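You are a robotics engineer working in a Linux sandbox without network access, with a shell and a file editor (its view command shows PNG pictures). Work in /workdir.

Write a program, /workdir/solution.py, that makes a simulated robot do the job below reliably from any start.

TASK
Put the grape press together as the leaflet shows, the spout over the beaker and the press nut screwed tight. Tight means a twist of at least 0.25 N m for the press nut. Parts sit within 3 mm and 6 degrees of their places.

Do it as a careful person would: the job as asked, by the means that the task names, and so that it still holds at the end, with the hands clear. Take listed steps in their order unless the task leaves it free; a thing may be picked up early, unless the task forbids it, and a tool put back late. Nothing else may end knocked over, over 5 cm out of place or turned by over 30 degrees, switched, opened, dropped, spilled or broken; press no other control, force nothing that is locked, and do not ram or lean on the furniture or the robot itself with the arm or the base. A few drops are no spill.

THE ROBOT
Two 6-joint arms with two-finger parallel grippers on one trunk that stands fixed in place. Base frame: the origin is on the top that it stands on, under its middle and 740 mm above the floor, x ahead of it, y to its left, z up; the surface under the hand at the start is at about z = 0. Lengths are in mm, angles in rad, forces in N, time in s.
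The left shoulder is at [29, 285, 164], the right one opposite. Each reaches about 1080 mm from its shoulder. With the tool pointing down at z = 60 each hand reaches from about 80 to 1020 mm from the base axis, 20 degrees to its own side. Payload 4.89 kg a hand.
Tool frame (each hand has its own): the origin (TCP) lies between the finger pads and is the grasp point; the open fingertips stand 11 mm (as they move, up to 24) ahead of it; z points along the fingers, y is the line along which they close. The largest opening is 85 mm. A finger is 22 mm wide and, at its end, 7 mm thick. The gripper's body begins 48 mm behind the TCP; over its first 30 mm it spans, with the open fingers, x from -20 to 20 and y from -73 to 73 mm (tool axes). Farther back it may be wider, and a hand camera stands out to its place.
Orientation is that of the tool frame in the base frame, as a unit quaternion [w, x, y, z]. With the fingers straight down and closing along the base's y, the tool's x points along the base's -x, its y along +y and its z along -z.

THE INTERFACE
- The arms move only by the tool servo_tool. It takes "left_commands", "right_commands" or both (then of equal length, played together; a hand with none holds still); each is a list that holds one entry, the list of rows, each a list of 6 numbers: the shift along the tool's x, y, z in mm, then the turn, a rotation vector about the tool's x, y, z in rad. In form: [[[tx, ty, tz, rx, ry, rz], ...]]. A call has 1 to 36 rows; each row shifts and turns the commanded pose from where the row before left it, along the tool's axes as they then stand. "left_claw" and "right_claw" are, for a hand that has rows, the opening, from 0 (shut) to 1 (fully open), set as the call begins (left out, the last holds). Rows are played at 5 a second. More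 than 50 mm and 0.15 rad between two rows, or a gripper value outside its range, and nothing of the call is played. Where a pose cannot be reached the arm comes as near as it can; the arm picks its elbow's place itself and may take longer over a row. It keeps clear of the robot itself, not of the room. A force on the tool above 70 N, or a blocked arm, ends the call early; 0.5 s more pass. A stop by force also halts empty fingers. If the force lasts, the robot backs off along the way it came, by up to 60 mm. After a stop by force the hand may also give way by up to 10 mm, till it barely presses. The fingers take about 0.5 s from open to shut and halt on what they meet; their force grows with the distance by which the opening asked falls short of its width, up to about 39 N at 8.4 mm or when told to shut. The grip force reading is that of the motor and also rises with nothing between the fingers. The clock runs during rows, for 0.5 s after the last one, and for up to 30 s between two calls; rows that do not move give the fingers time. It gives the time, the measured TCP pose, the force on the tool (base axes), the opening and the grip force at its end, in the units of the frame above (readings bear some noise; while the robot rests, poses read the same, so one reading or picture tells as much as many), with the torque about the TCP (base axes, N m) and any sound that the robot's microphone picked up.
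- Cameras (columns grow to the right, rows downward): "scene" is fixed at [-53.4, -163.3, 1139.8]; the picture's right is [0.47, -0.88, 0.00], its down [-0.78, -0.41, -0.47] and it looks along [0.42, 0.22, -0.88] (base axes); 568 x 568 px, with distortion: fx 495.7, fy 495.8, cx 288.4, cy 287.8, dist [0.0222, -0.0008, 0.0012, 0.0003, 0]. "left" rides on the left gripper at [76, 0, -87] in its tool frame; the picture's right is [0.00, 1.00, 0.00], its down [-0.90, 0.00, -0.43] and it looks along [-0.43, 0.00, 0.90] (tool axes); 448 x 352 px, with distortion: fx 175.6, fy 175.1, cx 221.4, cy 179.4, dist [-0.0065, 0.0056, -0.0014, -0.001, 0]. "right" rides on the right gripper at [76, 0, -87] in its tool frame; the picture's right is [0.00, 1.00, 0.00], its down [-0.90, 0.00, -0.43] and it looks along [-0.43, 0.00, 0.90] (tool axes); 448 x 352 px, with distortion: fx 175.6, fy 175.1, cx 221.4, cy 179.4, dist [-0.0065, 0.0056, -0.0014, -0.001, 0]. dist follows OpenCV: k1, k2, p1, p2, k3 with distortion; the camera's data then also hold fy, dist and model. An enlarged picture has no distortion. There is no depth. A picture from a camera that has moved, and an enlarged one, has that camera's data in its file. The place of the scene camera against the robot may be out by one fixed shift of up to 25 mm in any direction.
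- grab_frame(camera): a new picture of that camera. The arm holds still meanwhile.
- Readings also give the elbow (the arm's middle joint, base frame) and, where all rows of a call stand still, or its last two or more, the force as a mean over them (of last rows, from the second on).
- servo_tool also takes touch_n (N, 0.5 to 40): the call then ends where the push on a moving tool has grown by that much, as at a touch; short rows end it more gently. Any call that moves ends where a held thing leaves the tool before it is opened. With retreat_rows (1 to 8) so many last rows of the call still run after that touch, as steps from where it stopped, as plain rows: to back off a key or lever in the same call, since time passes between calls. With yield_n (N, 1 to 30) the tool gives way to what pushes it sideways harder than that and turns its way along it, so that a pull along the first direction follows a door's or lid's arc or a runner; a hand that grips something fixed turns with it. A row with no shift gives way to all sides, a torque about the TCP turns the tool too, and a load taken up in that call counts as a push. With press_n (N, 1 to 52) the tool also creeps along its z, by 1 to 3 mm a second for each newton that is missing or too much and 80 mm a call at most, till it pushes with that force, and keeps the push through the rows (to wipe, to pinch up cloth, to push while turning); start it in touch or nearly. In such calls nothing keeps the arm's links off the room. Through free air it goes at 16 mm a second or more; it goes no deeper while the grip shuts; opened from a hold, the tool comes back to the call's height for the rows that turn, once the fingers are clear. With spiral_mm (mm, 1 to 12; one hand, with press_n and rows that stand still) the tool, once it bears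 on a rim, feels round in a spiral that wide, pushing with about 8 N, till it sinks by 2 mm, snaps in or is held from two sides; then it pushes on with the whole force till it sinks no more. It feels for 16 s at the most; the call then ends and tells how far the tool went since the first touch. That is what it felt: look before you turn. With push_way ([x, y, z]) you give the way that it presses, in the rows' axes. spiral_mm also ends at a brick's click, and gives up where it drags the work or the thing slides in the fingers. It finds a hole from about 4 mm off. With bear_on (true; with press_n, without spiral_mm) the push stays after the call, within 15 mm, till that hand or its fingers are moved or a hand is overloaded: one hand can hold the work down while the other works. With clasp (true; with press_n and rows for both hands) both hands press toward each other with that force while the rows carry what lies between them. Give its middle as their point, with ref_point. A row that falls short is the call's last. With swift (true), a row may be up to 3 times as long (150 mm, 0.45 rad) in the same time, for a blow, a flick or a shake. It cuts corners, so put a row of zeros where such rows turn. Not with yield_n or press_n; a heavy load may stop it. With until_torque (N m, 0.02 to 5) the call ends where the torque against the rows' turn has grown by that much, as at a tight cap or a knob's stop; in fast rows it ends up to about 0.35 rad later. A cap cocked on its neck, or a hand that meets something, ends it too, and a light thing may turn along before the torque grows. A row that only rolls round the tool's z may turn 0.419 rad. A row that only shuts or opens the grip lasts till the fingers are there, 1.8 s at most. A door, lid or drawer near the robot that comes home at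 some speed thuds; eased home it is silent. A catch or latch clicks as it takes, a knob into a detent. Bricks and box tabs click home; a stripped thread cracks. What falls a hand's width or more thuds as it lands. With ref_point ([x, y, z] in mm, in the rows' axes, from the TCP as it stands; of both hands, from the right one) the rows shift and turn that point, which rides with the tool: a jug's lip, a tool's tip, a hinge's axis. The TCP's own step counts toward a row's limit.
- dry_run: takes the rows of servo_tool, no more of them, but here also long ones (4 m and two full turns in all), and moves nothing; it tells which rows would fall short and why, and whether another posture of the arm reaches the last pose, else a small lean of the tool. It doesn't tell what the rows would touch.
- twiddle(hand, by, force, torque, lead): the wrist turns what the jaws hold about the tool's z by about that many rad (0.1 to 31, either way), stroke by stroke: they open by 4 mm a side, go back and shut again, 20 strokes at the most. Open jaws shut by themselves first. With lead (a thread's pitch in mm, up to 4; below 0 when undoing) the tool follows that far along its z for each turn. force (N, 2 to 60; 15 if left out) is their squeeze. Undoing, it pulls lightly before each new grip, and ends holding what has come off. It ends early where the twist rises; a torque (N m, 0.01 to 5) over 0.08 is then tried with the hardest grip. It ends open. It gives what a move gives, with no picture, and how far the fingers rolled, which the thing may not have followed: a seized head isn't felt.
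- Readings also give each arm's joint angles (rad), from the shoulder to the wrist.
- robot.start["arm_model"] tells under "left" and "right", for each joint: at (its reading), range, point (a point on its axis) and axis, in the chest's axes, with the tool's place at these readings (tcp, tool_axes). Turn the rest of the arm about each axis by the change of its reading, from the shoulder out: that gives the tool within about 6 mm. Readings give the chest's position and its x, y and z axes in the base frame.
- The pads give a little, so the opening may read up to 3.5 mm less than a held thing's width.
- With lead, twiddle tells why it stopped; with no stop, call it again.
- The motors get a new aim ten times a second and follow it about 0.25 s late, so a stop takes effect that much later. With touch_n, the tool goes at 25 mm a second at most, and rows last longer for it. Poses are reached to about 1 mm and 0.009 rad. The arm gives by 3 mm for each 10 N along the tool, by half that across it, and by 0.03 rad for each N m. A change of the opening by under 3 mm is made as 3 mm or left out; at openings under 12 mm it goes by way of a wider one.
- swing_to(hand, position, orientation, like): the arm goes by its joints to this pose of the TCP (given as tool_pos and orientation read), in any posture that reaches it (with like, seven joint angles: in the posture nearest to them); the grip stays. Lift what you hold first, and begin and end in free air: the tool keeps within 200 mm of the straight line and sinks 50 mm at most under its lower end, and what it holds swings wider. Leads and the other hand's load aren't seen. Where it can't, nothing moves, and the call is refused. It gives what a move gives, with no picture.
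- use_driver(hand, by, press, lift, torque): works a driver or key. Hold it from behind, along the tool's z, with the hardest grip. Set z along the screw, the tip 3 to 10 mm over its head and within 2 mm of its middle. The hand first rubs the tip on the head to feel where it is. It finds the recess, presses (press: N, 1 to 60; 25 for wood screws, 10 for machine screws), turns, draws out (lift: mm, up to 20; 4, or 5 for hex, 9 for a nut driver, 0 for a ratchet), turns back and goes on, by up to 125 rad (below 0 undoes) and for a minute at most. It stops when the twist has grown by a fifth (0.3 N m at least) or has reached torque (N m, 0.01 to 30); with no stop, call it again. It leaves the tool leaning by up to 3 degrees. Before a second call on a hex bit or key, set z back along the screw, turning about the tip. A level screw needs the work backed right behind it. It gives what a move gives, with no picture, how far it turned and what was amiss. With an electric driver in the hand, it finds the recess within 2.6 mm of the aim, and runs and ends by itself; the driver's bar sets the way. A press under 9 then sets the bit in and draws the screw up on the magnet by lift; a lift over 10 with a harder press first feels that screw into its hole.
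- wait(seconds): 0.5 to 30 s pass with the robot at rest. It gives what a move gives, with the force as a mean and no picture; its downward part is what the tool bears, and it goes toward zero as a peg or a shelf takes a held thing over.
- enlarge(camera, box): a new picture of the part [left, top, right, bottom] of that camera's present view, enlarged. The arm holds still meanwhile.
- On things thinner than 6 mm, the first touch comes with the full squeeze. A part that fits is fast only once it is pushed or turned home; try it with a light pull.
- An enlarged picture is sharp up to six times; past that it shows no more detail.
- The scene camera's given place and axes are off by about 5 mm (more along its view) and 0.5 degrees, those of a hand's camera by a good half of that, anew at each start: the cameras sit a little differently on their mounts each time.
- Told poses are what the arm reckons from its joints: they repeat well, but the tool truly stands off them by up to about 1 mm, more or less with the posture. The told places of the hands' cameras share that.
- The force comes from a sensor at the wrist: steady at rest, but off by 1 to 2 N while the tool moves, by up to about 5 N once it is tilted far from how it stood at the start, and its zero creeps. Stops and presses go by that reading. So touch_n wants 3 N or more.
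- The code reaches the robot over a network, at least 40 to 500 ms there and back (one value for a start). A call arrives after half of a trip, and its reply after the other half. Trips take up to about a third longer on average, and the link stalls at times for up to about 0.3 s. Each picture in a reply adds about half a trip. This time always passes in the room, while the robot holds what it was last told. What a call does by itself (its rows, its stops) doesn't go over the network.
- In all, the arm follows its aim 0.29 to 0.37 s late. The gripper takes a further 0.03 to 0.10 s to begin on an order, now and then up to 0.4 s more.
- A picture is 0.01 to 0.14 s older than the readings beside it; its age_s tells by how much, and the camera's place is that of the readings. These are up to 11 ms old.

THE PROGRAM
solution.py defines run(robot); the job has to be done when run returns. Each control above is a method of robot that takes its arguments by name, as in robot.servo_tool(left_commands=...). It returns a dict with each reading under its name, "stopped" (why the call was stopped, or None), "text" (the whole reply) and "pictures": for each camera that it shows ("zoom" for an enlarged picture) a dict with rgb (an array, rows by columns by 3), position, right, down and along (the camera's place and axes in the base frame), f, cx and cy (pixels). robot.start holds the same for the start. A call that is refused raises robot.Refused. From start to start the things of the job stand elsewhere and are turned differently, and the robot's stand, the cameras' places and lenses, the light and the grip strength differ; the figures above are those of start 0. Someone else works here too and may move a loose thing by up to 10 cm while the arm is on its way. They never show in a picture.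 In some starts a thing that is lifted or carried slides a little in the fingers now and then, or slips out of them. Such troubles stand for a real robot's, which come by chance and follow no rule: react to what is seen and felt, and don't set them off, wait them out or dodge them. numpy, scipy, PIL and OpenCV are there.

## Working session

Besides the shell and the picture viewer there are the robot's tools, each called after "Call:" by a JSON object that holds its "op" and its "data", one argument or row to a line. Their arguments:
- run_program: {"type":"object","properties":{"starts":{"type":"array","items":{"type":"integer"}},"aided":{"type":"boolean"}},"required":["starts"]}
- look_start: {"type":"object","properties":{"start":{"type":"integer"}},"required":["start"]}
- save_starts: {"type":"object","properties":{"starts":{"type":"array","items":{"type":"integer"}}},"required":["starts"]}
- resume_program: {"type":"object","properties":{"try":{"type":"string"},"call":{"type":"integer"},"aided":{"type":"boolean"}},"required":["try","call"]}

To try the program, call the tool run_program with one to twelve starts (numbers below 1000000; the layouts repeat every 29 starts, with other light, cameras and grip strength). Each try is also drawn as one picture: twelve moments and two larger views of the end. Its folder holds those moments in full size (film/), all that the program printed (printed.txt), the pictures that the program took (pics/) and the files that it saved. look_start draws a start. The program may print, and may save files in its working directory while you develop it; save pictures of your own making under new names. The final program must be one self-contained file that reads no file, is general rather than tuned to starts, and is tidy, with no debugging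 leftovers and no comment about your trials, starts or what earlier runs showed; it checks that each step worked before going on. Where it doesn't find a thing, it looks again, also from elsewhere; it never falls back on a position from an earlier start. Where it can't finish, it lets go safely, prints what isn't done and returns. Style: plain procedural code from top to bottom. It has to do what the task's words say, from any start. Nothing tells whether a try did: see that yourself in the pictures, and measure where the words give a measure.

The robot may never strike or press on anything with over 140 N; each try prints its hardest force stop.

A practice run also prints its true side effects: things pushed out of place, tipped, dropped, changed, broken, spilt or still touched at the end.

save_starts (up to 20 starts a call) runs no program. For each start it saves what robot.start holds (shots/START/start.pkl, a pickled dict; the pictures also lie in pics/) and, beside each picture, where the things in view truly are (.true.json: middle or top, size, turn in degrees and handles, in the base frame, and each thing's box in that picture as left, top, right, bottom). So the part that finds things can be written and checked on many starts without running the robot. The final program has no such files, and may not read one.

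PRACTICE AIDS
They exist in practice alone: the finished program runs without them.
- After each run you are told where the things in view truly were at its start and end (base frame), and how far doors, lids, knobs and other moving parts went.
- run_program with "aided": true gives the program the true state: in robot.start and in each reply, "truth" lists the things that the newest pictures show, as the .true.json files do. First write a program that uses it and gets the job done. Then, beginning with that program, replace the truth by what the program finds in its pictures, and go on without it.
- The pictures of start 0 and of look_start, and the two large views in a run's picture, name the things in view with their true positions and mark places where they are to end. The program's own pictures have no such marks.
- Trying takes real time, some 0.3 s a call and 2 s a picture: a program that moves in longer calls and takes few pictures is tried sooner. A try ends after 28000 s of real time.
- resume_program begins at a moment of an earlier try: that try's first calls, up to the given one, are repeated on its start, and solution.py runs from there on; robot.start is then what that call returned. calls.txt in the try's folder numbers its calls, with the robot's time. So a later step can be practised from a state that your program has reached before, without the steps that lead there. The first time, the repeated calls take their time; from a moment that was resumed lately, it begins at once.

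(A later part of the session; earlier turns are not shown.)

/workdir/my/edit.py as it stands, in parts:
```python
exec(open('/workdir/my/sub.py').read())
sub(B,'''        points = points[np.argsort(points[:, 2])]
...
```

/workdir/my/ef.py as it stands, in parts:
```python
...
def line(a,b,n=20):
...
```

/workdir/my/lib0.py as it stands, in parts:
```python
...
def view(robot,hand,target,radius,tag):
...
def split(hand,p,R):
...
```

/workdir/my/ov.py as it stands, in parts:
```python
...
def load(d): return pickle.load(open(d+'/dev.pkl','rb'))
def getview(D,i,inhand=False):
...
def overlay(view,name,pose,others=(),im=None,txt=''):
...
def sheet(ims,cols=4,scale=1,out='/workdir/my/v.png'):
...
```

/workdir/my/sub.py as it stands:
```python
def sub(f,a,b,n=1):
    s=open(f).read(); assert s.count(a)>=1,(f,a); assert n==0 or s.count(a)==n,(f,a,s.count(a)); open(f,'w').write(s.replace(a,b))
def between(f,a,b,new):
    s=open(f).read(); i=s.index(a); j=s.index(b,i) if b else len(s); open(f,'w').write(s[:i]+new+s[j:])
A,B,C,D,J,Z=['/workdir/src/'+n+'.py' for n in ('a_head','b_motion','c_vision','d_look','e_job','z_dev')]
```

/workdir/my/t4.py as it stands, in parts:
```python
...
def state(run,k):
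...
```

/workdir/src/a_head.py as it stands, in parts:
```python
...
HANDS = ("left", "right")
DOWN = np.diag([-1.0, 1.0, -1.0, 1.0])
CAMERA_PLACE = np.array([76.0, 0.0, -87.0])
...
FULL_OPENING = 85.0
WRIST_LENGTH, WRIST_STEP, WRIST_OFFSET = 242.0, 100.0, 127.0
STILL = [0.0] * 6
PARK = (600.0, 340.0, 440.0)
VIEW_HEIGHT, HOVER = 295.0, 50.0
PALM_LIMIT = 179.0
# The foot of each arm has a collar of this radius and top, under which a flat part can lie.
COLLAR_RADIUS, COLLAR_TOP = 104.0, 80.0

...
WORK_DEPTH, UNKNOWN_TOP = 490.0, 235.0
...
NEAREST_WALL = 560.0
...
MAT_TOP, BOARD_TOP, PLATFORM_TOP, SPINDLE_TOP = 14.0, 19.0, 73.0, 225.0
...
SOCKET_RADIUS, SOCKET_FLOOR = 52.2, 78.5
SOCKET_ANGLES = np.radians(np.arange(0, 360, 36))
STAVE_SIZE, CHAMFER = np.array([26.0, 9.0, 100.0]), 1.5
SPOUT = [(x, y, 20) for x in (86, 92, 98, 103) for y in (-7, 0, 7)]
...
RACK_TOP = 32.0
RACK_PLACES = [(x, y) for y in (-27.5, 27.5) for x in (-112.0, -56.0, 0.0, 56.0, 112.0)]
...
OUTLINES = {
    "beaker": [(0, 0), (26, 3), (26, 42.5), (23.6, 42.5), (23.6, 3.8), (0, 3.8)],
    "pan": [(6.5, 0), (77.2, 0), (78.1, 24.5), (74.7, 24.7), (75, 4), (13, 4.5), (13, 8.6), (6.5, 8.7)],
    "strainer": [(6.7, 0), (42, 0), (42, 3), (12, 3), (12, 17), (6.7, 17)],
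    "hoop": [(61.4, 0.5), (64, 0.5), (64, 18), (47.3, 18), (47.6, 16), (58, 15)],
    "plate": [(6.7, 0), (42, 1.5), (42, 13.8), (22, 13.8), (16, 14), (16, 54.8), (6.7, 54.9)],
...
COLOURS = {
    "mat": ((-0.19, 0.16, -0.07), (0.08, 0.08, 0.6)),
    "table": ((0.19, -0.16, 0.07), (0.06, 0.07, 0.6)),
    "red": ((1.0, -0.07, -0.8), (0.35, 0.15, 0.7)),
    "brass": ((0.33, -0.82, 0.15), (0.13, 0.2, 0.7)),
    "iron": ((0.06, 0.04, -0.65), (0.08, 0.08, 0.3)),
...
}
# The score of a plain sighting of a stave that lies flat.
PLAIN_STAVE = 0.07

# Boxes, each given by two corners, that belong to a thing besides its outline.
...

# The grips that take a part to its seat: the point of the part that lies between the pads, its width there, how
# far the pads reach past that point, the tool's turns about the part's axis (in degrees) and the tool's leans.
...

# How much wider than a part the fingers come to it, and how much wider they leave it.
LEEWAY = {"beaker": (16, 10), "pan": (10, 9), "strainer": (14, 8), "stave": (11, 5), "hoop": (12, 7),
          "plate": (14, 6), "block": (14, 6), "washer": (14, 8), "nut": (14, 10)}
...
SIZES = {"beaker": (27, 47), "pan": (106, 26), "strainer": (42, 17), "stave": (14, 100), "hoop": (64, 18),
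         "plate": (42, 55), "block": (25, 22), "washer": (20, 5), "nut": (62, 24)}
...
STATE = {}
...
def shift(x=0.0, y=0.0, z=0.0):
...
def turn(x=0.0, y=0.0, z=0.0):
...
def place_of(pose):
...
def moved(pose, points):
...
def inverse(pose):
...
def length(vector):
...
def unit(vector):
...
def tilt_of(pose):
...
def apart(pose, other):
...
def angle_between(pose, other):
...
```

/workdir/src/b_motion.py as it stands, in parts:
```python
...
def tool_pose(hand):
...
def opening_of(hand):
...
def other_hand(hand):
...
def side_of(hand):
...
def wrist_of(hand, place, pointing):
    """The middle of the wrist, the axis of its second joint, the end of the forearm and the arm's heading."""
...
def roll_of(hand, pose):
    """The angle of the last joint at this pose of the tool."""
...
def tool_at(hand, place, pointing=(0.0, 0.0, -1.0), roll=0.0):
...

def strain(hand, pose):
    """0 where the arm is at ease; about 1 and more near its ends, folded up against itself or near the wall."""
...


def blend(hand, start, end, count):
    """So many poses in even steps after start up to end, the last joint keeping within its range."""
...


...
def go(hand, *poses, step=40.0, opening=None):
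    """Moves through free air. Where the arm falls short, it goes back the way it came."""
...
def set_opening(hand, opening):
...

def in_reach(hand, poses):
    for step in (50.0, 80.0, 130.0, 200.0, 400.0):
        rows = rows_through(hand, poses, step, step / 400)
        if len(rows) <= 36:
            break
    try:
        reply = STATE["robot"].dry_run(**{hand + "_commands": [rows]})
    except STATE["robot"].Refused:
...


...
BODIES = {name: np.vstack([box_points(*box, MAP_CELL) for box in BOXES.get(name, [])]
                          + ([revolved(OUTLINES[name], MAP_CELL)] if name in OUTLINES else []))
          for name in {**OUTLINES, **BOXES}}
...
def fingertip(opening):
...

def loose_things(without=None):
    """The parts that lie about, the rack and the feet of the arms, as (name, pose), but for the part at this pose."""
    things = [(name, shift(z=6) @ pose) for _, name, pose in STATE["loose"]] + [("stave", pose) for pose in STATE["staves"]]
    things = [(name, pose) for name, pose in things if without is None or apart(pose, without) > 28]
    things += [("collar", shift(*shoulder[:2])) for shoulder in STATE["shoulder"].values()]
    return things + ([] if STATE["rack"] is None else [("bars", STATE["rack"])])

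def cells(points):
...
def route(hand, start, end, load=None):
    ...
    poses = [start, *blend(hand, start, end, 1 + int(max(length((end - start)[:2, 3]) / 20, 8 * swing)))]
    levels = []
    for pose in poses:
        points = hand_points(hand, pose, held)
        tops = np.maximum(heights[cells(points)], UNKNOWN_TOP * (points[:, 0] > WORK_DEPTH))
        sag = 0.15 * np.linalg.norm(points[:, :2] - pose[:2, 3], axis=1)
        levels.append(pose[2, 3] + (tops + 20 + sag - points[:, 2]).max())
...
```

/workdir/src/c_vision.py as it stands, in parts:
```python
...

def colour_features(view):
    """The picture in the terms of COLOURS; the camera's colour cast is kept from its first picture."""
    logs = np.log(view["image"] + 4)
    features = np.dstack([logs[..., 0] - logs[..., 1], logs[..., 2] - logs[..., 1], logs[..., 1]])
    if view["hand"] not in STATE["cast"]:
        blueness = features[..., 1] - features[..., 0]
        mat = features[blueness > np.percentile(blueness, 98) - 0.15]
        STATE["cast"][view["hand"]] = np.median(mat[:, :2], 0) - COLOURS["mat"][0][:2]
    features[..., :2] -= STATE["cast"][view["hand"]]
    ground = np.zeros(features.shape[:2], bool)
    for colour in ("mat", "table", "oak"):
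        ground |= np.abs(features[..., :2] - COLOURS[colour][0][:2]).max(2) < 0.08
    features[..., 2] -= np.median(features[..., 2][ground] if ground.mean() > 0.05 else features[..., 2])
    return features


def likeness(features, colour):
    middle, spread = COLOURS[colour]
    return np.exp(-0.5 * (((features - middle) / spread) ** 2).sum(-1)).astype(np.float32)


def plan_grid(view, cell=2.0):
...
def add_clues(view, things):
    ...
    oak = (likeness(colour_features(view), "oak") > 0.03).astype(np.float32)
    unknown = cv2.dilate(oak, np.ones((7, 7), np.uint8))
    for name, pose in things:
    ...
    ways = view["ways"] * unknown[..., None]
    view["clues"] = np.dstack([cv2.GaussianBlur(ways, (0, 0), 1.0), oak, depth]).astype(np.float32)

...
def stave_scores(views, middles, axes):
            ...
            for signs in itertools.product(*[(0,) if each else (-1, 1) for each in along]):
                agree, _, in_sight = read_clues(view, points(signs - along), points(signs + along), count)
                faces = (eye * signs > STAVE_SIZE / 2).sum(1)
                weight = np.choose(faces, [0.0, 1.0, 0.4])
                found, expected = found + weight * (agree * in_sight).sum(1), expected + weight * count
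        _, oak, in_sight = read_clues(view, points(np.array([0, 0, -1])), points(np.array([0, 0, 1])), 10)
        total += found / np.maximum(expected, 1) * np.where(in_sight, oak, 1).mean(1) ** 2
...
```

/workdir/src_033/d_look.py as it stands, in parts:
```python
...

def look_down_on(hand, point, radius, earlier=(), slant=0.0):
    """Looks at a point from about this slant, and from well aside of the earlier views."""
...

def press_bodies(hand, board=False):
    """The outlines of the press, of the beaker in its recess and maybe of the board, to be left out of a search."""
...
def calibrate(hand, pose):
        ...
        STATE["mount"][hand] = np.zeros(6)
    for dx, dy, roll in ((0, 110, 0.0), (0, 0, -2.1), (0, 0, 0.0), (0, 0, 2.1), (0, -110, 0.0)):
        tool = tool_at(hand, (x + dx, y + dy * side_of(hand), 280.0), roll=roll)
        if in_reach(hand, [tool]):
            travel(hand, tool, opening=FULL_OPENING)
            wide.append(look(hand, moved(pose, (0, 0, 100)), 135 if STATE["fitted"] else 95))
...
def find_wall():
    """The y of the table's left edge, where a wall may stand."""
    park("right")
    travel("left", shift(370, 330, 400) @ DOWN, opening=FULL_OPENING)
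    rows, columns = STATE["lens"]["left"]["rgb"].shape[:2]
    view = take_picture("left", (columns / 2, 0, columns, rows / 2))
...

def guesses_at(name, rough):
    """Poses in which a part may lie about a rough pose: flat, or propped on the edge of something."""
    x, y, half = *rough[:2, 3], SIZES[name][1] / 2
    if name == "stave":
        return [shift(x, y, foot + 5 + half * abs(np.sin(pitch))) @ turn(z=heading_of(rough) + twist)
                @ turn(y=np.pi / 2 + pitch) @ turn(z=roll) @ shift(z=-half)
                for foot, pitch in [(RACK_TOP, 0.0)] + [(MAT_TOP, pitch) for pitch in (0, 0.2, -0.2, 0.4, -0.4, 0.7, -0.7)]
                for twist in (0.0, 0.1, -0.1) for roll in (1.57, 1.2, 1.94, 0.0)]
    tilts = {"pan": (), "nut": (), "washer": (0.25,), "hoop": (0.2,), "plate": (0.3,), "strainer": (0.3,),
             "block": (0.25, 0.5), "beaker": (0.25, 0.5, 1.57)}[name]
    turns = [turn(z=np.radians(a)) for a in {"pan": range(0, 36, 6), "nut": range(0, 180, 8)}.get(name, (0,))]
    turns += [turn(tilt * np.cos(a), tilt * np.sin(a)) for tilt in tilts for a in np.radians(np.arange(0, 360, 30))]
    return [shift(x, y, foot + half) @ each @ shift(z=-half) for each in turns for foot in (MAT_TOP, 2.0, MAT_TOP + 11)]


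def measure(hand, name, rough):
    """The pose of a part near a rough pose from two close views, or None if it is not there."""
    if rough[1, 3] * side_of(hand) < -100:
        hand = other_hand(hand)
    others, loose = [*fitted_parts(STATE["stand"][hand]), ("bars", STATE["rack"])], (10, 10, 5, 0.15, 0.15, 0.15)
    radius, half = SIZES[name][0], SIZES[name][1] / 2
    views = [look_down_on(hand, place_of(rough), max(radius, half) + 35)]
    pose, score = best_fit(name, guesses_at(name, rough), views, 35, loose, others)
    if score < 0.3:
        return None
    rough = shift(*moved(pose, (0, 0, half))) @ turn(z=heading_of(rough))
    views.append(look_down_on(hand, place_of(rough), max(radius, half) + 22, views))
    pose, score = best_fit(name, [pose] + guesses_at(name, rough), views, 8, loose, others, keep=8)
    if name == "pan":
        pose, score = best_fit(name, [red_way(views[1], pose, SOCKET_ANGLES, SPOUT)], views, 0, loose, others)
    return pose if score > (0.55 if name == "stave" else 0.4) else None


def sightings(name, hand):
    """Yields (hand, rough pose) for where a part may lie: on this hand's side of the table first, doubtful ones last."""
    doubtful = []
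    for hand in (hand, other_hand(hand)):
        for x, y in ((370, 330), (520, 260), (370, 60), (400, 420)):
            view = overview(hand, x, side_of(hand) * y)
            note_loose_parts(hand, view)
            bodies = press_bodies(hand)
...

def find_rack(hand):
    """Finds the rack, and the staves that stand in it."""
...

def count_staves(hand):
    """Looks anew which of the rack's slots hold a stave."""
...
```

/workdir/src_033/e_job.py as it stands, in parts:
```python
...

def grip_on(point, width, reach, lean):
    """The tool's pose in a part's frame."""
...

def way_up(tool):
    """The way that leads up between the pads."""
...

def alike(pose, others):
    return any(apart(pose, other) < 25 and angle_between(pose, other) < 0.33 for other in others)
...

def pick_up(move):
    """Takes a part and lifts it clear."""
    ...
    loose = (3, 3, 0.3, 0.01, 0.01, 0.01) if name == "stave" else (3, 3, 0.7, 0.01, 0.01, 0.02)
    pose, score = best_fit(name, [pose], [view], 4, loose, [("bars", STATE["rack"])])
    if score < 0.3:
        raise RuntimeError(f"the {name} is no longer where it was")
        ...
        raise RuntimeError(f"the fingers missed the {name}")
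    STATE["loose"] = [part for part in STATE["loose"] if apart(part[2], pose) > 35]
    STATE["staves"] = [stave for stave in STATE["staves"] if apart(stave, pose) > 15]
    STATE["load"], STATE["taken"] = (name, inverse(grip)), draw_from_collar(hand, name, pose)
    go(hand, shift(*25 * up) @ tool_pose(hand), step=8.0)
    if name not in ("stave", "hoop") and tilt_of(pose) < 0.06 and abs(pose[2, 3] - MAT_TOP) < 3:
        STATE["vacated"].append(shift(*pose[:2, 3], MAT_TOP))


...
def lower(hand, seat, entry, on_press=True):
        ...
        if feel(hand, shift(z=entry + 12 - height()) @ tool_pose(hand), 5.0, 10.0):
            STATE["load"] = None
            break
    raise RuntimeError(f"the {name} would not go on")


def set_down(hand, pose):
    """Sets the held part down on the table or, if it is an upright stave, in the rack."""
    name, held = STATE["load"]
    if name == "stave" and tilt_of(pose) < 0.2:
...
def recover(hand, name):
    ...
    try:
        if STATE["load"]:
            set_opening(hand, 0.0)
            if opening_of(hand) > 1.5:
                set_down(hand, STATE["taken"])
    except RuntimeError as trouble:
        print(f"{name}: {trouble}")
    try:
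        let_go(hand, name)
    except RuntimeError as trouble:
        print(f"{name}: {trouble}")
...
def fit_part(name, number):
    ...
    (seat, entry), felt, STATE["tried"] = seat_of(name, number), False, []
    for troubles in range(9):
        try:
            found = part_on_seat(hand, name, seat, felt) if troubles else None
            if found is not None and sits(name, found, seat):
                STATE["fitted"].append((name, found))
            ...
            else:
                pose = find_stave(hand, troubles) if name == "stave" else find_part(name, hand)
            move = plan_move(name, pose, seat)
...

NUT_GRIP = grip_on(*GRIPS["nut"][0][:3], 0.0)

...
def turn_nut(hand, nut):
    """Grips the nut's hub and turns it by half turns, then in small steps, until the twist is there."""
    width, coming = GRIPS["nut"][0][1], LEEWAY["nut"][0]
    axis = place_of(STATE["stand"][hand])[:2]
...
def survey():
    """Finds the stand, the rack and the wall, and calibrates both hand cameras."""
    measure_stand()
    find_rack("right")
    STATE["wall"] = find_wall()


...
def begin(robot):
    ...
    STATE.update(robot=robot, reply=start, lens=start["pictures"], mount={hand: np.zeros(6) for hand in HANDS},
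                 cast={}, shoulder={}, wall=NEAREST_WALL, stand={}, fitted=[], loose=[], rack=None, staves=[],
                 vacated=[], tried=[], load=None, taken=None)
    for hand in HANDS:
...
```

View /workdir/my/v.png

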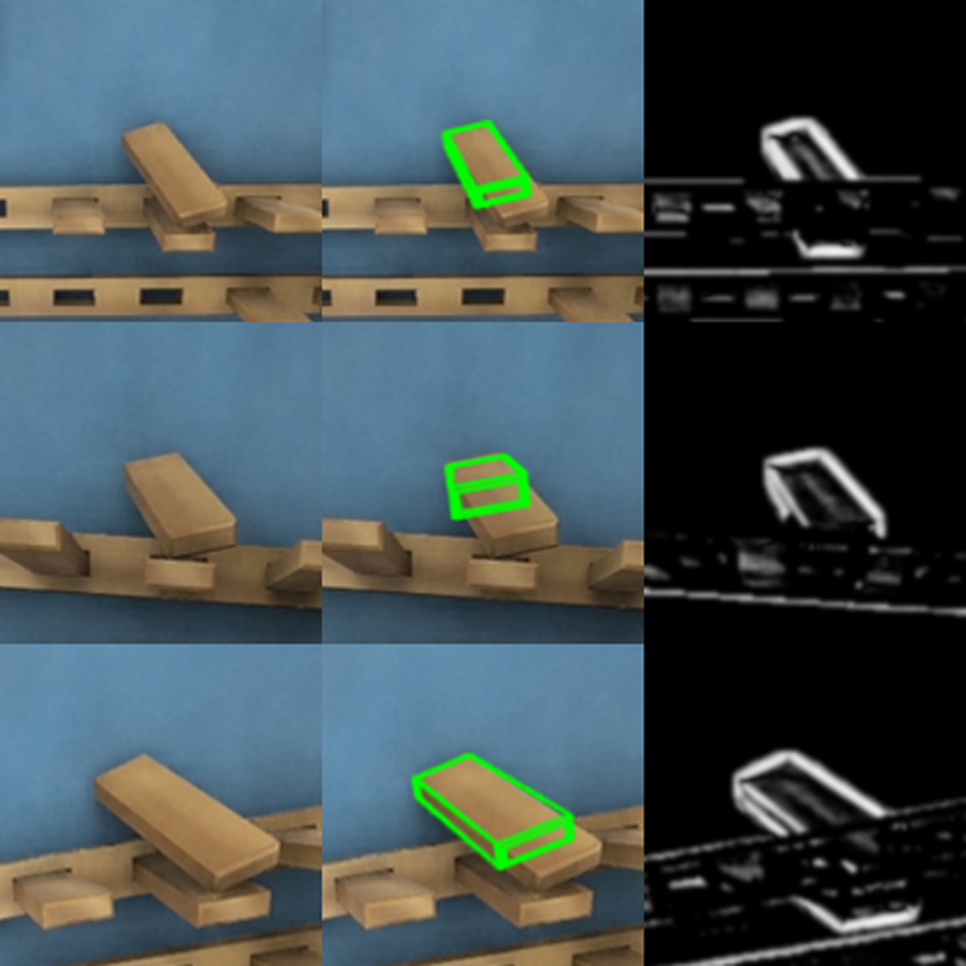

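```bash
cd /workdir && python3 - <<'E'
exec(open('/workdir/my/sub.py').read())
between(C,"    unknown = cv2.dilate(oak",'''    view["clues"] =''','''    known = np.zeros_like(view["ways"])
    for name, pose in things:
        if name in SHAPES:
            pixels, normals = edge_pixels(view, pose, *seen_edges(name, pose, view))
            for pixel, (x, y) in zip(pixels, normals):
                ends = np.round(pixel + np.outer([-1, 1], [-y, x]) * view["f"] / 90).astype(int).tolist()
                cv2.line(known, *ends, (x * x - y * y, 2 * x * y), 4)
    unknown = (known * view["ways"]).sum(2) < 0.85 * np.linalg.norm(view["ways"], axis=2)
    ways = view["ways"] * (unknown * cv2.dilate(oak, np.ones((7, 7), np.uint8)))[..., None]
''')
sub(C,'''                agree, _, in_sight = read_clues(view, points(signs - along), points(signs + along), count)
                faces = (eye * signs > STAVE_SIZE / 2).sum(1)
                weight = np.choose(faces, [0.0, 1.0, 0.4])
                found, expected = found + weight * (agree * in_sight).sum(1), expected + weight * count
''','''                starts, ends = points(signs - along), points(signs + along)
                agree, _, in_sight = read_clues(view, starts, ends, count)
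                weight = np.sqrt(np.linalg.norm(project(view, ends) - project(view, starts), axis=1))
                weight *= np.choose((eye * signs > STAVE_SIZE / 2).sum(1), [0.0, 1.0, 0.4])
                found, expected = found + weight * (agree * in_sight).mean(1), expected + weight
''')
E
cat > my/t6.py <<'E'
exec(open('/workdir/my/t4.py').read().split("ims=[]")[0])
run,k,ids,slots=('033_start86',7,(117,118,119),[3,4,6,7,8,9])
D=load('runs/'+run); state(run,k); views=[getview(D,i) for i in ids]
rack=[F for F in D['fits'] if F['name']=='bars' and F['views'][0]<=ids[-1] and F['score']>0.6][-1]['pose']
st=[F['pose'] for F in D['fits'] if F['name']=='stave' and F['views']==[118,119]]
things=fitted_parts(STATE['stand']['right'])+[('bars',rack)]+[('stave',st[i]) for i in slots]
for seed in range(4):
    STATE['tried']=[0]*seed
    R=stray_staves(views,things); print([(round(s,2),moved(p,(0,0,50)).round(),round(np.degrees(tilt_of(p)))) for s,p in R])
ims=[]
for v in views:
    c=project(v,moved(R[0][1],(0,0,50))); im=overlay(v,'stave',R[0][1],things)
    cl=(np.hypot(v['clues'][...,0],v['clues'][...,1])*255).astype(np.uint8)
    ims+=[cv2.getRectSubPix(x,(140,140),tuple(map(float,c))) for x in (im,np.dstack([cl]*3))]
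sheet(ims,6,1.6)
E
python3 my/t4.py | grep -v slots; python3 my/t6.py
```

```text
033_start83 1.6 [(0.72, array([ 409., -151.,   25.]), 86), (0.49, array([ 408., -155.,   45.]), 62), (0.41, array([ 408., -153.,    5.]), 115)]
033_start83 1.5 [(0.73, array([ 409., -149.,   23.]), 86), (0.42, array([ 409., -153.,   43.]), 61), (0.41, array([ 412., -129.,   26.]), 84)]
033_start100 1.5 [(0.42, array([ 387., -294.,   67.]), 167), (0.35, array([ 384., -293.,   87.]), 166), (0.35, array([ 386., -294.,   47.]), 16)]
033_start86 1.6 [(0.52, array([ 418., -164.,   60.]), 25), (0.48, array([ 369., -293.,   61.]), 8), (0.47, array([ 421., -154.,   82.]), 12)]
[(0.56, array([ 415., -167.,   63.]), 21), (0.46, array([ 366., -292.,   63.]), 6), (0.46, array([ 368., -290.,   86.]), 5)]
[(0.57, array([ 415., -167.,   61.]), 21), (0.49, array([ 369., -294.,   59.]), 172), (0.46, array([ 417., -166.,   82.]), 21)]
[(0.57, array([ 415., -167.,   62.]), 21), (0.49, array([ 369., -296.,   57.]), 171), (0.46, array([ 417., -166.,   82.]), 21)]
[(0.56, array([ 415., -167.,   61.]), 21), (0.5, array([ 369., -295.,   58.]), 171), (0.46, array([ 416., -167.,   82.]), 21)]
```

View /workdir/my/v.png

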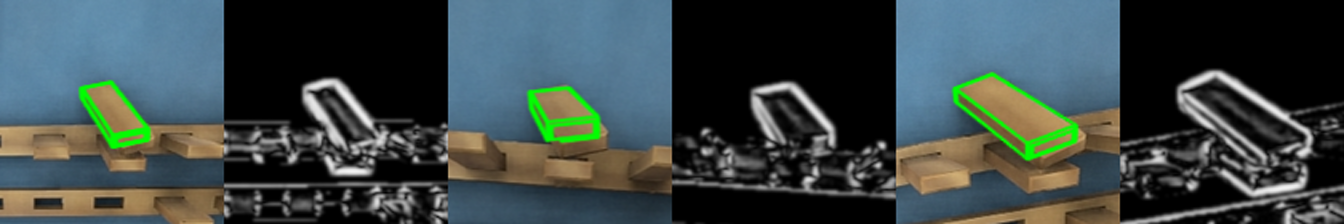

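```bash
cd /workdir && python3 - <<'E'
exec(open('/workdir/my/sub.py').read())
# ---------------- head
sub(A,"WRIST_LENGTH, WRIST_STEP, WRIST_OFFSET = 242.0, 100.0, 127.0\n","UPPER_ARM, FOREARM, WRIST_LENGTH, WRIST_STEP, WRIST_OFFSET = 425.0, 392.0, 242.0, 100.0, 127.0\n")
sub(A,'''# The score of a plain sighting of a stave that lies flat.
PLAIN_STAVE = 0.07
''','')
between(A,"# The grips that take a part to its seat","# How much wider than",'''# The turns about its axis (in degrees) with which a part is the same, and those with which it goes on its seat.
AROUND = range(0, 360, 15)
SAME_TURNS = {"pan": (0,), "stave": (0, 180), "nut": (0, 180)}
SEAT_TURNS = {"pan": (0,), "stave": (0, 180), "hoop": range(18, 360, 36)}
REVERSIBLE = ("stave", "block", "washer")

''')
sub(A,"SOCKET_ANGLES = np.radians(np.arange(0, 360, 36))","SOCKET_ANGLES = np.radians(np.arange(0, 360, 36))")
# ---------------- motion
between(B,"def strain(","def blend(",'''def leftmost(hand, pose):
    """The largest y that the arm takes up at this pose of the tool, with a little to spare."""
    middle, _, forearm, heading = wrist_of(hand, place_of(pose), pose[:3, 2])
    span = forearm - STATE["shoulder"][hand]
    out = span[:2] @ [np.cos(heading), np.sin(heading)]
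    reach = np.clip(np.hypot(out, span[2]), 50, UPPER_ARM + FOREARM - 1)
    lean = np.arctan2(out, span[2]) - np.arccos((UPPER_ARM ** 2 + reach ** 2 - FOREARM ** 2) / (2 * UPPER_ARM * reach))
    elbow = STATE["shoulder"][hand][1] + UPPER_ARM * np.sin(lean) * np.sin(heading)
    return max(pose[1, 3] + 85, moved(pose, CAMERA_PLACE)[1] + 40, middle[1] + 75, forearm[1] + 75, elbow + 58)


def strain(hand, pose):
    """0 where the arm is at ease; up to MOST_STRAIN near its ends, folded up against itself or near the wall."""
    _, _, forearm, heading = wrist_of(hand, place_of(pose), pose[:3, 2])
    span = forearm - STATE["shoulder"][hand]
    out = span[:2] @ [np.cos(heading), np.sin(heading)]
    return max(0.0, (230 - length(span)) / 60, (length(span) - 760) / 45, (110 - out) / 70,
               (abs(roll_of(hand, pose)) - 2.5) / 0.35, MOST_STRAIN + (leftmost(hand, pose) - STATE["wall"]) / 50)


''')
sub(A,"PALM_LIMIT = 179.0\n","PALM_LIMIT = 179.0\nMOST_STRAIN = 1.3\n")
sub(B,'''def in_reach(hand, poses):
    for step in''','''def in_reach(hand, poses):
    """Whether the tool can go through these poses with the arm clear of the wall."""
    way = [tool_pose(hand), *poses]
    between = [pose for start, end in zip(way, poses) for pose in blend(hand, start, end, 1 + int(apart(start, end) / 50))]
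    if max(leftmost(hand, pose) for pose in between) > max(STATE["wall"], leftmost(hand, way[0])) + 3:
        return False
    for step in''')
sub(B,'''    things = [(name, shift(z=6) @ pose) for _, name, pose in STATE["loose"]] + [("stave", pose) for pose in STATE["staves"]]
    things = [(name, pose) for name, pose in things if without is None or apart(pose, without) > 28]
''','''    things = [(name, shift(z=6) @ pose) for _, name, pose in STATE["loose"]]
    things += [("stave", pose) for pose in STATE["staves"] + STATE["strays"]]
    things = [thing for thing in things if without is None or not same_thing(thing, without)]
''')
sub(B,'''def loose_things(without=None):
    """The parts that lie about, the rack and the feet of the arms, as (name, pose), but for the part at this pose."""
''','''def middle_of(name, pose):
    return moved(pose, (0, 0, SIZES[name][1] / 2))


def same_thing(thing, other):
    """Whether two things, each as (name, pose), are sightings of one part."""
    return thing[0] == other[0] and length(middle_of(*thing) - middle_of(*other)) < (10 if thing[0] == "stave" else 45)


def loose_things(without=None):
    """The parts that lie about, the rack and the feet of the arms, as (name, pose), but for one such part."""
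''')
sub(B,'''    levels = []
    for pose in poses:
        points = hand_points(hand, pose, held)
        tops = np.maximum(heights[cells(points)], UNKNOWN_TOP * (points[:, 0] > WORK_DEPTH))
''','''    levels, depth = [], max(WORK_DEPTH, start[0, 3] + 20) if load else WORK_DEPTH
    for pose in poses:
        points = hand_points(hand, pose, held)
        tops = np.maximum(heights[cells(points)], UNKNOWN_TOP * (points[:, 0] > depth))
''')
# ---------------- looking
between(D,"def look_down_on(","def press_bodies(",'''def behind_press(hand, point, sight):
    """Whether the press hides a point beside it along this line of sight."""
    offset = (point - place_of(STATE["stand"][hand]))[:2]
    aside = [length(offset + sight[:2] * max(0.0, height - point[2]) / sight[2]) for height in (0, 100, 180)]
    return aside[0] > 70 and (aside[1] < min(100, aside[0]) or aside[2] < 85)


def look_down_on(hand, point, radius, earlier=(), slant=0.0):
    """Looks at a point from about this slant, and from well aside of the earlier views."""
    park(other_hand(hand))
    here, choices, point = tool_pose(hand), [], np.array(point, float)
    sights = [unit(place_of(camera_pose(view["hand"], view["tool"])) - point) for view in earlier]
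    height, spread = max(VIEW_HEIGHT, point[2] + 90), max(0.42, 1.4 * slant)
    for dx, dy in np.mgrid[-200:201:40, -200:201:40].reshape(2, -1).T:
        for roll in {-2.3, -1.6, -0.8, 0.0, 0.8, 1.6, 2.3, round(roll_of(hand, here), 1)}:
            tool = tool_at(hand, (point[0] + dx, point[1] + dy, height), roll=roll)
            camera = camera_pose(hand, tool)
            x, y, z = moved(inverse(camera), point)
            framed = abs(x) < 0.6 * z and max(-0.75 * z, 1.1 * radius - z) < y < 0.05 * z - 0.5 * radius
            if framed and strain(hand, tool) < MOST_STRAIN:
                sight = unit(place_of(camera) - point)
                cost = abs(np.arccos(sight[2]) - slant) + 3 * strain(hand, tool) + abs(roll - roll_of(hand, here)) / 8
                cost += apart(tool, here) / 1500 + behind_press(hand, point, sight)
                choices.append((cost + sum(5 * max(0.0, spread - length(sight - old)) for old in sights), tool))
    for _, tool in sorted(choices, key=lambda choice: choice[0])[:120:4]:
        if in_reach(hand, route(hand, here, tool)):
            travel(hand, tool, opening=FULL_OPENING)
            return look(hand, point, radius)
    raise RuntimeError("no viewpoint is in reach")


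def look_around(hand, point, radius):
    """Views of a point from three sides."""
    views = []
    for _ in range(3):
        views.append(look_down_on(hand, point, radius, views, slant=0.35))
    return views


''')
sub(D,'''    for dx, dy, roll in ((0, 110, 0.0), (0, 0, -2.1), (0, 0, 0.0), (0, 0, 2.1), (0, -110, 0.0)):
        tool = tool_at(hand, (x + dx, y + dy * side_of(hand), 280.0), roll=roll)
        if in_reach(hand, [tool]):
''','''    for dy, roll in ((110, 0.0), (0, -2.1), (0, 0.0), (0, 2.1), (-110, 0.0)):
        tools = [tool_at(hand, (x + dx, y + dy * side_of(hand), 280.0), roll=roll) for dx in (0, 40, 80)]
        tool = next((tool for tool in tools if in_reach(hand, [tool])), None)
        if tool is not None:
''')
sub(D,'''    park("right")
    travel("left", shift(370, 330, 400) @ DOWN, opening=FULL_OPENING)
    rows, columns''','''    note_colour_cast(overview("left", 370, 330))
    rows, columns''')
between(C,"def colour_features(","def likeness(",'''def colour_features(view):
    """The picture in the terms of COLOURS."""
    logs = np.log(view["image"] + 4)
    features = np.dstack([logs[..., 0] - logs[..., 1], logs[..., 2] - logs[..., 1], logs[..., 1]])
    features[..., :2] -= STATE["cast"][view["hand"]]
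    ground = np.zeros(features.shape[:2], bool)
    for colour in ("mat", "table", "oak"):
        ground |= np.abs(features[..., :2] - COLOURS[colour][0][:2]).max(2) < 0.08
    features[..., 2] -= np.median(features[..., 2][ground] if ground.mean() > 0.05 else features[..., 2])
    return features


def note_colour_cast(view):
    """Takes a camera's colour cast from a picture that shows a mat."""
    features = colour_features(view)
    blueness = features[..., 1] - features[..., 0]
    mat = features[blueness > np.percentile(blueness, 98) - 0.15]
    STATE["cast"][view["hand"]] = STATE["cast"][view["hand"]] + np.median(mat[:, :2], 0) - COLOURS["mat"][0][:2]


''')
sub(D,'''def guesses_at(''','''def note_clear_spots(hand, view):
    """Keeps the places where a view shows bare mat, each with the radius that is clear."""
    grid = plan_grid(view)
    mat = plan_of(view, likeness(colour_features(view), "mat"), grid, MAT_TOP) > 0.05
    room = 2 * cv2.distanceTransform(mat.astype(np.uint8), cv2.DIST_L2, 3)
    seen = [(float(room[peak]), shift(*grid[peak], MAT_TOP)) for peak in peaks_of(room, grid, 6) if room[peak] > 35]
    STATE["clear"][hand] = seen or STATE["clear"][hand]


def guesses_at(''')
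between(D,"def guesses_at(","def find_rack(",'''def guesses_at(name, rough):
    """Poses in which a part may lie about a rough pose: upright, propped on an edge, or on its side."""
    tilts = {"pan": (), "nut": (), "washer": (0.25,), "hoop": (0.2,), "plate": (0.3, 2.1), "strainer": (0.3,),
             "block": (0.25, 0.5, 1.57), "beaker": (0.25, 0.5, 1.57)}[name]
    turns = [turn(z=np.radians(a)) for a in {"pan": range(0, 36, 6), "nut": range(0, 180, 8)}.get(name, (0,))]
    turns += [turn(z=np.radians(a)) @ turn(x=tilt) for tilt in tilts for a in range(0, 360, 30 if tilt < 1 else 15)]
    if name == "nut":
        turns += [each @ turn(x=side) for each in turns for side in (1.57, -1.57)]
    x, y, half = *rough[:2, 3], SIZES[name][1] / 2
    return [shift(x, y, foot + half) @ each @ shift(z=-half) for each in turns for foot in (MAT_TOP, 2.0, MAT_TOP + 11)]


def measure(hand, name, rough):
    """The pose of a part near a rough pose from two close views, and its support."""
    if rough[1, 3] * side_of(hand) < -100:
        hand = other_hand(hand)
    others, loose = [*fitted_parts(STATE["stand"][hand]), ("bars", STATE["rack"])], (10, 10, 5, 0.15, 0.15, 0.15)
    radius = max(SIZES[name][0], SIZES[name][1] / 2)
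    views = [look_down_on(hand, place_of(rough), radius + 35)]
    pose, score = best_fit(name, guesses_at(name, rough), views, 35, loose, others)
    if score < 0.3:
        return pose, score
    rough = shift(*middle_of(name, pose))
    views.append(look_down_on(hand, place_of(rough), radius + 22, views))
    pose, score = best_fit(name, [pose] + guesses_at(name, rough), views, 8, loose, others, keep=10)
    if name == "pan":
        pose, score = best_fit(name, [red_way(views[1], pose, SOCKET_ANGLES, SPOUT)], views, 0, loose, others)
    return pose, score


def survey_side(hand, x, y):
    """An overview of a hand's side of the table, with notes taken of what lies there."""
    view = overview(hand, x, side_of(hand) * y)
    note_loose_parts(hand, view)
    note_clear_spots(hand, view)
    return view


def sightings(name, hand):
    """Yields (hand, rough pose) for where a part may lie: on this hand's side of the table first, doubtful ones last."""
    doubtful = []
    for hand in (hand, other_hand(hand)):
        for x, y in ((370, 330), (520, 260), (370, 60), (400, 420)):
            for score, rough in spots(name, survey_side(hand, x, y), press_bodies(hand), 2):
                score *= 1.0 if rough[0, 3] < WORK_DEPTH + 70 else 0.5
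                if score > 0.6:
                    yield hand, rough
                else:
                    doubtful.append((score, hand, rough))
    for _, hand, rough in sorted(doubtful, key=lambda sighting: -sighting[0])[:8]:
        yield hand, rough


def find_part(name, hand):
    """The pose of a part that lies about."""
    fits = []
    for hand, rough in sightings(name, hand):
        try:
            fits.append(measure(hand, name, rough))
        except RuntimeError as trouble:
            print(f"{name}: {trouble}")
        if any(score > 0.55 for _, score in fits):
            break
    pose, score = max(fits, key=lambda fit: fit[1], default=(None, 0.0))
    if score < 0.4:
        raise RuntimeError(f"the {name} was not found")
    return pose


''')
between(D,"def count_staves(",None,'''def dark_slots(view):
    """For each slot of the rack, whether it shows as a dark hole."""
    def brightness(offsets):
        points = [[(x + offset, y, RACK_TOP - MAT_TOP) for offset in offsets] for x, y in RACK_PLACES]
        return sample(view["image"], project(view, moved(STATE["rack"], points)))[..., 0].mean(1)

    slots, bars = brightness((-9, -4, 0, 4, 9)), brightness((-18, 18))
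    return (slots > 0) & (slots < 0.42 * np.median(bars))


def count_staves(hand):
    """Looks anew which of the rack's slots hold a stave."""
    find_rack(hand)
    slots, views = STATE["staves"], look_around(hand, moved(STATE["rack"], (0, 0, 60)), 160)
    empty = np.any([dark_slots(view) for view in views], 0)
    slots, STATE["staves"] = [slot for slot, dark in zip(slots, empty) if not dark], []
    for slot in slots:
        others = [("bars", STATE["rack"])] + [("stave", other) for other in slots if other is not slot]
        pose = refine("stave", slot, views, (0.9, 0.9, 0.3, 0.01, 0.01, 0.005), (5, 4, 3), others)
        if np.median([support("stave", pose, view, others) for view in views]) > 0.4:
            STATE["staves"].append(pose)


def stray_near(place):
    """The pose of a stave that lies or leans somewhere about this place, or None."""
    hand = "left" if place[1] > 150 else "right"
    things = fitted_parts(STATE["stand"][hand]) + loose_things()
    others = [thing for thing in things if thing[0] in ("stand", "pan", "stave", "bars")]
    for score, rough in stray_staves(look_around(hand, (*place, 50), 170), things):
        if score > 0.25:
            views = look_around(hand, middle_of("stave", rough), 80)
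            score, pose = stray_staves(views, things)[0]
            pose = refine("stave", pose, views, (2, 2, 2, 0.03, 0.03, 0.03), (4, 3, 3), others)
            if score > 0.35 and np.median([support("stave", pose, view, others) for view in views]) > 0.5:
                return pose
    return None


def find_stray():
    """The pose of a stave that has got out of the rack. The search begins where it was last seen or held."""
    start = middle_of("stave", STATE["strays"].pop()) if STATE["strays"] else STATE["released"]
    survey_side("right", 370, 330)
    places = sorted(itertools.product((260, 450), range(-500, 401, 180)), key=lambda place: length(place - start[:2]))
    for place in [start[:2], *places]:
        try:
            pose = stray_near(place)
        except RuntimeError as trouble:
            print(f"stave: {trouble}")
        else:
            if pose is not None:
                STATE["strays"].append(pose)
                return pose
    raise RuntimeError("a stave that is missing from the rack was not found")


def find_stave(hand, attempt):
    """The pose of the next stave. After a trouble, one that has got out of the rack takes turns with the others."""
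    if attempt or not STATE["staves"]:
        count_staves(hand)
    missing = len(RACK_PLACES) - len(STATE["staves"]) - [name for name, _ in STATE["fitted"]].count("stave")
    if missing <= 0:
        STATE["strays"] = []
    elif attempt % 2 or not STATE["staves"]:
        return find_stray()
    return STATE["staves"][attempt // 3 % len(STATE["staves"])]
''')
# ---------------- job
between(J,"def grip_on(","def way_up(",'''def grips(point, width, reach, leans=(0.0,), spins=(0,), cants=(0.0,), cost=0.0):
    """Grips at a point of a part, with its width there and how far the pads reach past the point.

    The tool leans about the line along which it closes, is canted across that, and spins about the part's axis.
    """
    return [{"grip": turn(z=np.radians(spin)) @ shift(*point) @ turn(x=cant) @ turn(y=lean) @ DOWN
             @ shift(z=reach - fingertip(width)), "width": width, "reach": reach, "cost": cost}
            for lean in leans for spin in spins for cant in cants]


def both_ways(*angles):
    return [way * angle for angle in angles for way in (1, -1)]


# The grips that take a part to its seat. The pan is not gripped near its spout.
GRIPS = {
    "beaker": grips((0, 0, 46), 52, 26, (0, *both_ways(0.3, 0.6, 1.1))),
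    "pan": [each for y in (78, -78) for each in grips((0, y, 25), 3.3, 17.5, spins=range(0, 360, 36))
            if each["grip"][0, 3] < 60],
    "strainer": grips((0, 0, 17), 24, 7.7, (-0.7, 0.96)),
    "stave": grips((0, 0, 100), 9, 11),
    "hoop": [each for y in (55, -55) for each in grips((0, y, 18), 18, 11, (0.5, 0.65, 0.8, -0.5))],
    "plate": grips((0, 0, 55), 32, 12),
    "block": grips((0, 0, 22), 50, 14, (0, *both_ways(0.25, 0.45))),
    "washer": grips((0, 0, 5), 40, 4.4) + [each for way in (1, -1)
                                           for each in grips((-4 * way, 0, 5), 40, 3, (0.3 * way, 0.55 * way))],
    "nut": grips((0, 0, 24), 30, 14, (0, *both_ways(0.45, 0.9)), (0, 25, -25)),
}

# Grips that only serve to bring an awkwardly lying part to a better place.
STOPGAPS = {
    "beaker": grips((0, 0, 25), 52, 8, both_ways(0.5, 0.9, 1.3)),
    "pan": [],
    "strainer": grips((0, 0, 17), 24, 9, (0, *both_ways(0.35))),
    "stave": grips((0, 0, 100), 9, 11, (0, *both_ways(0.3))) + grips((0, 0, 100), 26, 12, (0, *both_ways(0.3)), (90,))
    + [each for z in (85, 65, 40, 20) for each in grips((0, 0, z), 9, 0, both_ways(0.4, 0.7, 1.0, 1.57))]
    + [each for z in (85, 70, 55, 35, 20) for lean in both_ways(0.5, 0.7, 0.85, 1.0, 1.25, 1.57) for depth in (3, 9)
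       for each in grips((0, 0, z), 26, (depth - 11 * np.cos(lean)) / abs(np.sin(lean)), (lean,), (90,), cost=3 / depth)],
    "hoop": [each for y in (55, -55) for each in grips((0, y, 18), 18, 11, (0, 0.25, -0.25, 1.0, -0.8))],
    "plate": grips((0, 0, 55), 32, 16, both_ways(0.4, 0.8)) + grips((0, 0, 40), 32, 8, both_ways(1.3, 1.57)),
    "block": grips((0, 0, 22), 50, 12, both_ways(0.65, 0.85, 1.05)) + grips((0, 0, 11), 50, 6, both_ways(1.2, 1.57)),
    "washer": [each for way in (1, -1) for each in grips((-4 * way, 0, 5), 40, 2, (0.8 * way,))],
    "nut": [each for x in (32, -32) for each in grips((x, 0, 21), 10, 11, (0, *both_ways(0.4)))
            + grips((x, 0, 15.6), 10, 4, (0, *both_ways(0.3)), cants=both_ways(0.6, 0.95, 1.2))]
    + grips((0, 0, 12), 24, -5, (0, *both_ways(0.35, 0.7)), cants=both_ways(1.57)),
}


''')
between(J,"def alike(","def pick_up(",'''def count_alike(pose, others):
    return sum(apart(pose, other) < 25 and angle_between(pose, other) < 0.33 for other in others)


def slant_of(tool):
    return np.pi - tilt_of(tool)


def cost_of(hand, tool, held, maps):
    """How awkward a pose of the tool is: 0 with plenty of room, 20 and more where it would hit something."""
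    if slant_of(tool) > 1.27 or (effort := strain(hand, tool)) > MOST_STRAIN:
        return 20.0
    points = hand_points(hand, tool, held)
    where = cells(points)
    beyond = points[points[:, 2] < UNKNOWN_TOP, 0].max(initial=0.0) - max(tool[0, 3] + 25, WORK_DEPTH)
    return (sum(cost for heights, cost in maps if (points[:, 2] < heights[where]).any()) + 3 * effort
            + max(0.0, beyond) / 40 + abs(roll_of(hand, tool)) / 10 + 2 * count_alike(tool, STATE["tried"]))


def spare_seats(name, grip, things):
    """Poses in which a part may be set aside with a grip, each with a cost.

    A stave goes into the rack or flat on a mat. Other parts go on a mat: upright, or so nearly upright that they
    settle on their foot, or else on their side.
    """
    seats, heights = [], height_map(things)
    if name == "stave":
        slots = [STATE["rack"] @ shift(x, y) for x, y in RACK_PLACES]
        seats += [(0.0, slot @ turn(z=end)) for slot in slots for end in (0, np.pi)
                  if heights[cells(moved(slot, BODIES[name]))].max() < RACK_TOP + 3]
    axis = np.cross(grip[:3, 2], (0, 0, -1))
    for tilt in (1.57,) if name == "stave" else (0.0, 0.35, 1.57):
        if length(axis) > 0.1 and (name == "stave" or tilt < slant_of(grip) + 0.3) or not tilt:
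            lying = turn(*tilt * axis / max(length(axis), 0.1))
            body = moved(lying, BODIES[name][::7])
            lying = shift(*-middle_of(name, lying)[:2], -body[:, 2].min()) @ lying
            for room, spot in STATE["clear"]["left"] + STATE["clear"]["right"]:
                seats += [(3 * tilt + 60 / room, seat) for seat in (spot @ turn(z=np.radians(a)) @ lying for a in AROUND[::2])
                          if heights[cells(moved(seat, BODIES[name][::7]))].max() < MAT_TOP]
    return seats


def moves_for(hand, name, pose, seat):
    """The ways for a hand to take a part, each with its cost and with the seats that suit it best.

    They lead to the part's seat on the stand or, if seat is None, to a spare one.
    """
    press, things, direct = fitted_parts(STATE["stand"][hand]), loose_things((name, pose)), seat is not None
    taking = margin_maps(press + things, min(MAT_TOP, moved(pose, BODIES[name])[:, 2].min()))
    putting = margin_maps(things if direct and name != "beaker" else press + things, MAT_TOP)
    poses = [pose] + [pose @ shift(z=SIZES[name][1]) @ turn(x=np.pi)] * (name in REVERSIBLE)
    poses = [each @ turn(z=np.radians(angle)) for each in poses for angle in SAME_TURNS.get(name, AROUND)]
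    moves = []
    for way in GRIPS[name] if direct else STOPGAPS[name]:
        grip, fingers = way["grip"], finger_points(way["width"] + LEEWAY[name][0])
        takes = [(cost, each) for each in poses if (cost := cost_of(hand, each @ grip, fingers, taking)) < 20]
        if not takes:
            continue
        if direct:
            ends = [(0.0, STATE["stand"][hand] @ seat @ turn(z=np.radians(angle))) for angle in SEAT_TURNS.get(name, AROUND)]
        else:
            ends = spare_seats(name, grip, press + things)
        ends = [(cost + cost_of(hand, end @ grip, fingers, putting) + 2 * slant_of(end @ grip), end) for cost, end in ends]
        seats = []
        for cost, end in sorted(ends, key=lambda each: each[0]):
            if cost < 20 and len(seats) < 3 and all(angle_between(end, other) + apart(end, other) / 100 > 0.6 for _, other in seats):
                seats.append((cost, end))
        for cost, lying in takes if seats else []:
            cost += way["cost"] + seats[0][0] + length(place_of(lying @ grip) - STATE["shoulder"][hand]) / 300
            moves.append({**way, "cost": cost if direct else cost + 4 + slant_of(lying @ grip) ** 2, "hand": hand, "name": name,
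                          "pose": lying, "direct": direct, "seats": [end for _, end in seats]})
    return moves


def moves_in_order(name, pose, seat):
    """Yields the ways to take a part, the best first. Stopgaps are only worked out where no easy way serves."""
    moves = [move for hand in HANDS for move in moves_for(hand, name, pose, seat) if move["cost"] < 20]
    yield from sorted([move for move in moves if move["cost"] < 8], key=lambda move: move["cost"])
    moves = [move for move in moves if move["cost"] >= 8] + [move for hand in HANDS for move in moves_for(hand, name, pose, None)]
    yield from sorted(moves, key=lambda move: move["cost"])


def plan_move(name, pose, seat):
    """The best of all ways to take a part that a dry run finds in reach, with the seat that it leads to."""
    refused = {hand: [] for hand in HANDS}
    for move in moves_in_order(name, pose, seat):
        hand, grip, tool = move["hand"], move["grip"], move["pose"] @ move["grip"]
        if len(refused[hand]) < 60 and not count_alike(tool, refused[hand]):
            park(other_hand(hand))
            way = route(hand, tool_pose(hand), shift(*HOVER * way_up(tool)) @ tool)
            way += [shift(-5, y, -3) @ tool for y in (-5, 5)]
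            for end in move["seats"] if in_reach(hand, way) else []:
                put, room = end @ grip, 18 if name == "stave" else 6
                about = [shift(x, y, 35) @ put for x, y in ((-room, room), (room, 0), (-room, -room))]
                if in_reach(hand, way + route(hand, tool, put, (name, inverse(grip))) + about):
                    STATE["tried"] += [tool, put]
                    return {**move, "seat": end}
            refused[hand].append(tool)
    raise RuntimeError("neither hand can take it")


def draw_clear(hand, name, pose):
    """Draws a held part out from under the pan or the collar at an arm's foot; gives its new pose."""
    points = moved(pose, BODIES[name])
    eaves = [(shoulder, COLLAR_RADIUS) for shoulder in STATE["shoulder"].values()]
    eaves += [(place_of(STATE["stand"][hand]), OUTLINES["pan"][2][0])] * bool(points[:, 2].min() < PLATFORM_TOP - 15)
    up = pose[:3, 2] if name == "hoop" else np.array([0.0, 0.0, 1.0])
    for centre, radius in eaves:
        under = radius + 6 - np.linalg.norm((points - centre)[:, :2], axis=1).min()
        if under > 0:
            out = (middle_of(name, pose) - centre) * [1, 1, 0]
            raised, drawn = shift(*2 * up), shift(*under * unit(out - (out @ up) * up))
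            go(hand, raised @ tool_pose(hand), drawn @ raised @ tool_pose(hand), step=3.0)
            return drawn @ pose
    return pose


''')
sub(J,'''    pose, score = best_fit(name, [pose], [view], 4, loose, [("bars", STATE["rack"])])
''','''    pose, score = best_fit(name, [pose], [view], 4, loose, [("bars", STATE["rack"])])
''')
sub(J,'''    STATE["loose"] = [part for part in STATE["loose"] if apart(part[2], pose) > 35]
    STATE["staves"] = [stave for stave in STATE["staves"] if apart(stave, pose) > 15]
    STATE["load"], STATE["taken"] = (name, inverse(grip)), draw_from_collar(hand, name, pose)
    go(hand, shift(*25 * up) @ tool_pose(hand), step=8.0)
    if name not in ("stave", "hoop") and tilt_of(pose) < 0.06 and abs(pose[2, 3] - MAT_TOP) < 3:
        STATE["vacated"].append(shift(*pose[:2, 3], MAT_TOP))
''','''    STATE["loose"] = [part for part in STATE["loose"] if not same_thing(part[1:], (name, pose))]
    for staves in ("staves", "strays"):
        STATE[staves] = [stave for stave in STATE[staves] if not same_thing(("stave", stave), (name, pose))]
    STATE["load"], STATE["taken"] = (name, inverse(grip)), pose
    STATE["taken"] = draw_clear(hand, name, pose)
    go(hand, shift(*25 * up) @ tool_pose(hand), step=8.0)
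''')
sub(J,'''    STATE["load"] = None
    if STATE["reply"][hand + "_gripper_force"] > 5:
        set_opening(hand, opening_of(hand) + LEEWAY[name][1])
    tool = tool_pose(hand)
    go(hand, shift(z=30) @ tool, step=8.0)
    if tool[2, 3] < VIEW_HEIGHT:
        go(hand, shift(z=max(VIEW_HEIGHT - tool[2, 3], 40)) @ tool)
''','''    if STATE["load"]:
        STATE["load"], STATE["released"] = None, place_of(tool_pose(hand))
    if STATE["reply"][hand + "_gripper_force"] > 5:
        set_opening(hand, opening_of(hand) + LEEWAY[name][1])
    tool = shift(*30 * way_up(tool_pose(hand))) @ tool_pose(hand)
    go(hand, tool, step=8.0)
    if tool[2, 3] < VIEW_HEIGHT + 30:
        go(hand, shift(z=max(VIEW_HEIGHT - tool[2, 3], 10)) @ tool)
''')
sub(J,'''    for troubles in range(9):
        try:
            found = part_on_seat(hand, name, seat, felt) if troubles else None
''','''    for attempt in range(12):
        try:
            found = part_on_seat(hand, name, seat, felt) if attempt else None
''')
sub(J,"find_stave(hand, troubles) if","find_stave(\"right\", attempt) if")
sub(J,'''NUT_GRIP = grip_on(*GRIPS["nut"][0][:3], 0.0)''','''NUT_GRIP = GRIPS["nut"][0]["grip"]''')
sub(J,'''GRIPS["nut"][0][1], LEEWAY''','''GRIPS["nut"][0]["width"], LEEWAY''')
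sub(J,'''    """Finds the stand, the rack and the wall, and calibrates both hand cameras."""
    measure_stand()
    find_rack("right")
    STATE["wall"] = find_wall()
''','''    """Finds the wall, the stand and the rack, and calibrates both hand cameras."""
    STATE["wall"] = find_wall()
    measure_stand()
    note_colour_cast(overview("right", 370, -330))
    survey_side("right", 370, 330)
    find_rack("right")
    STATE["released"] = place_of(STATE["rack"])
''')
sub(J,'''                 cast={}, shoulder={}, wall=NEAREST_WALL, stand={}, fitted=[], loose=[], rack=None, staves=[],
                 vacated=[], tried=[], load=None, taken=None)''','''                 cast={hand: np.zeros(2) for hand in HANDS}, clear={hand: [] for hand in HANDS}, shoulder={},
                 wall=NEAREST_WALL, stand={}, fitted=[], loose=[], rack=None, staves=[], strays=[], tried=[],
                 load=None, taken=None, released=None)''')
E
grep -n "1\.3\b" src/[b-e]*.py | grep strain
```

```text
(no output)
```

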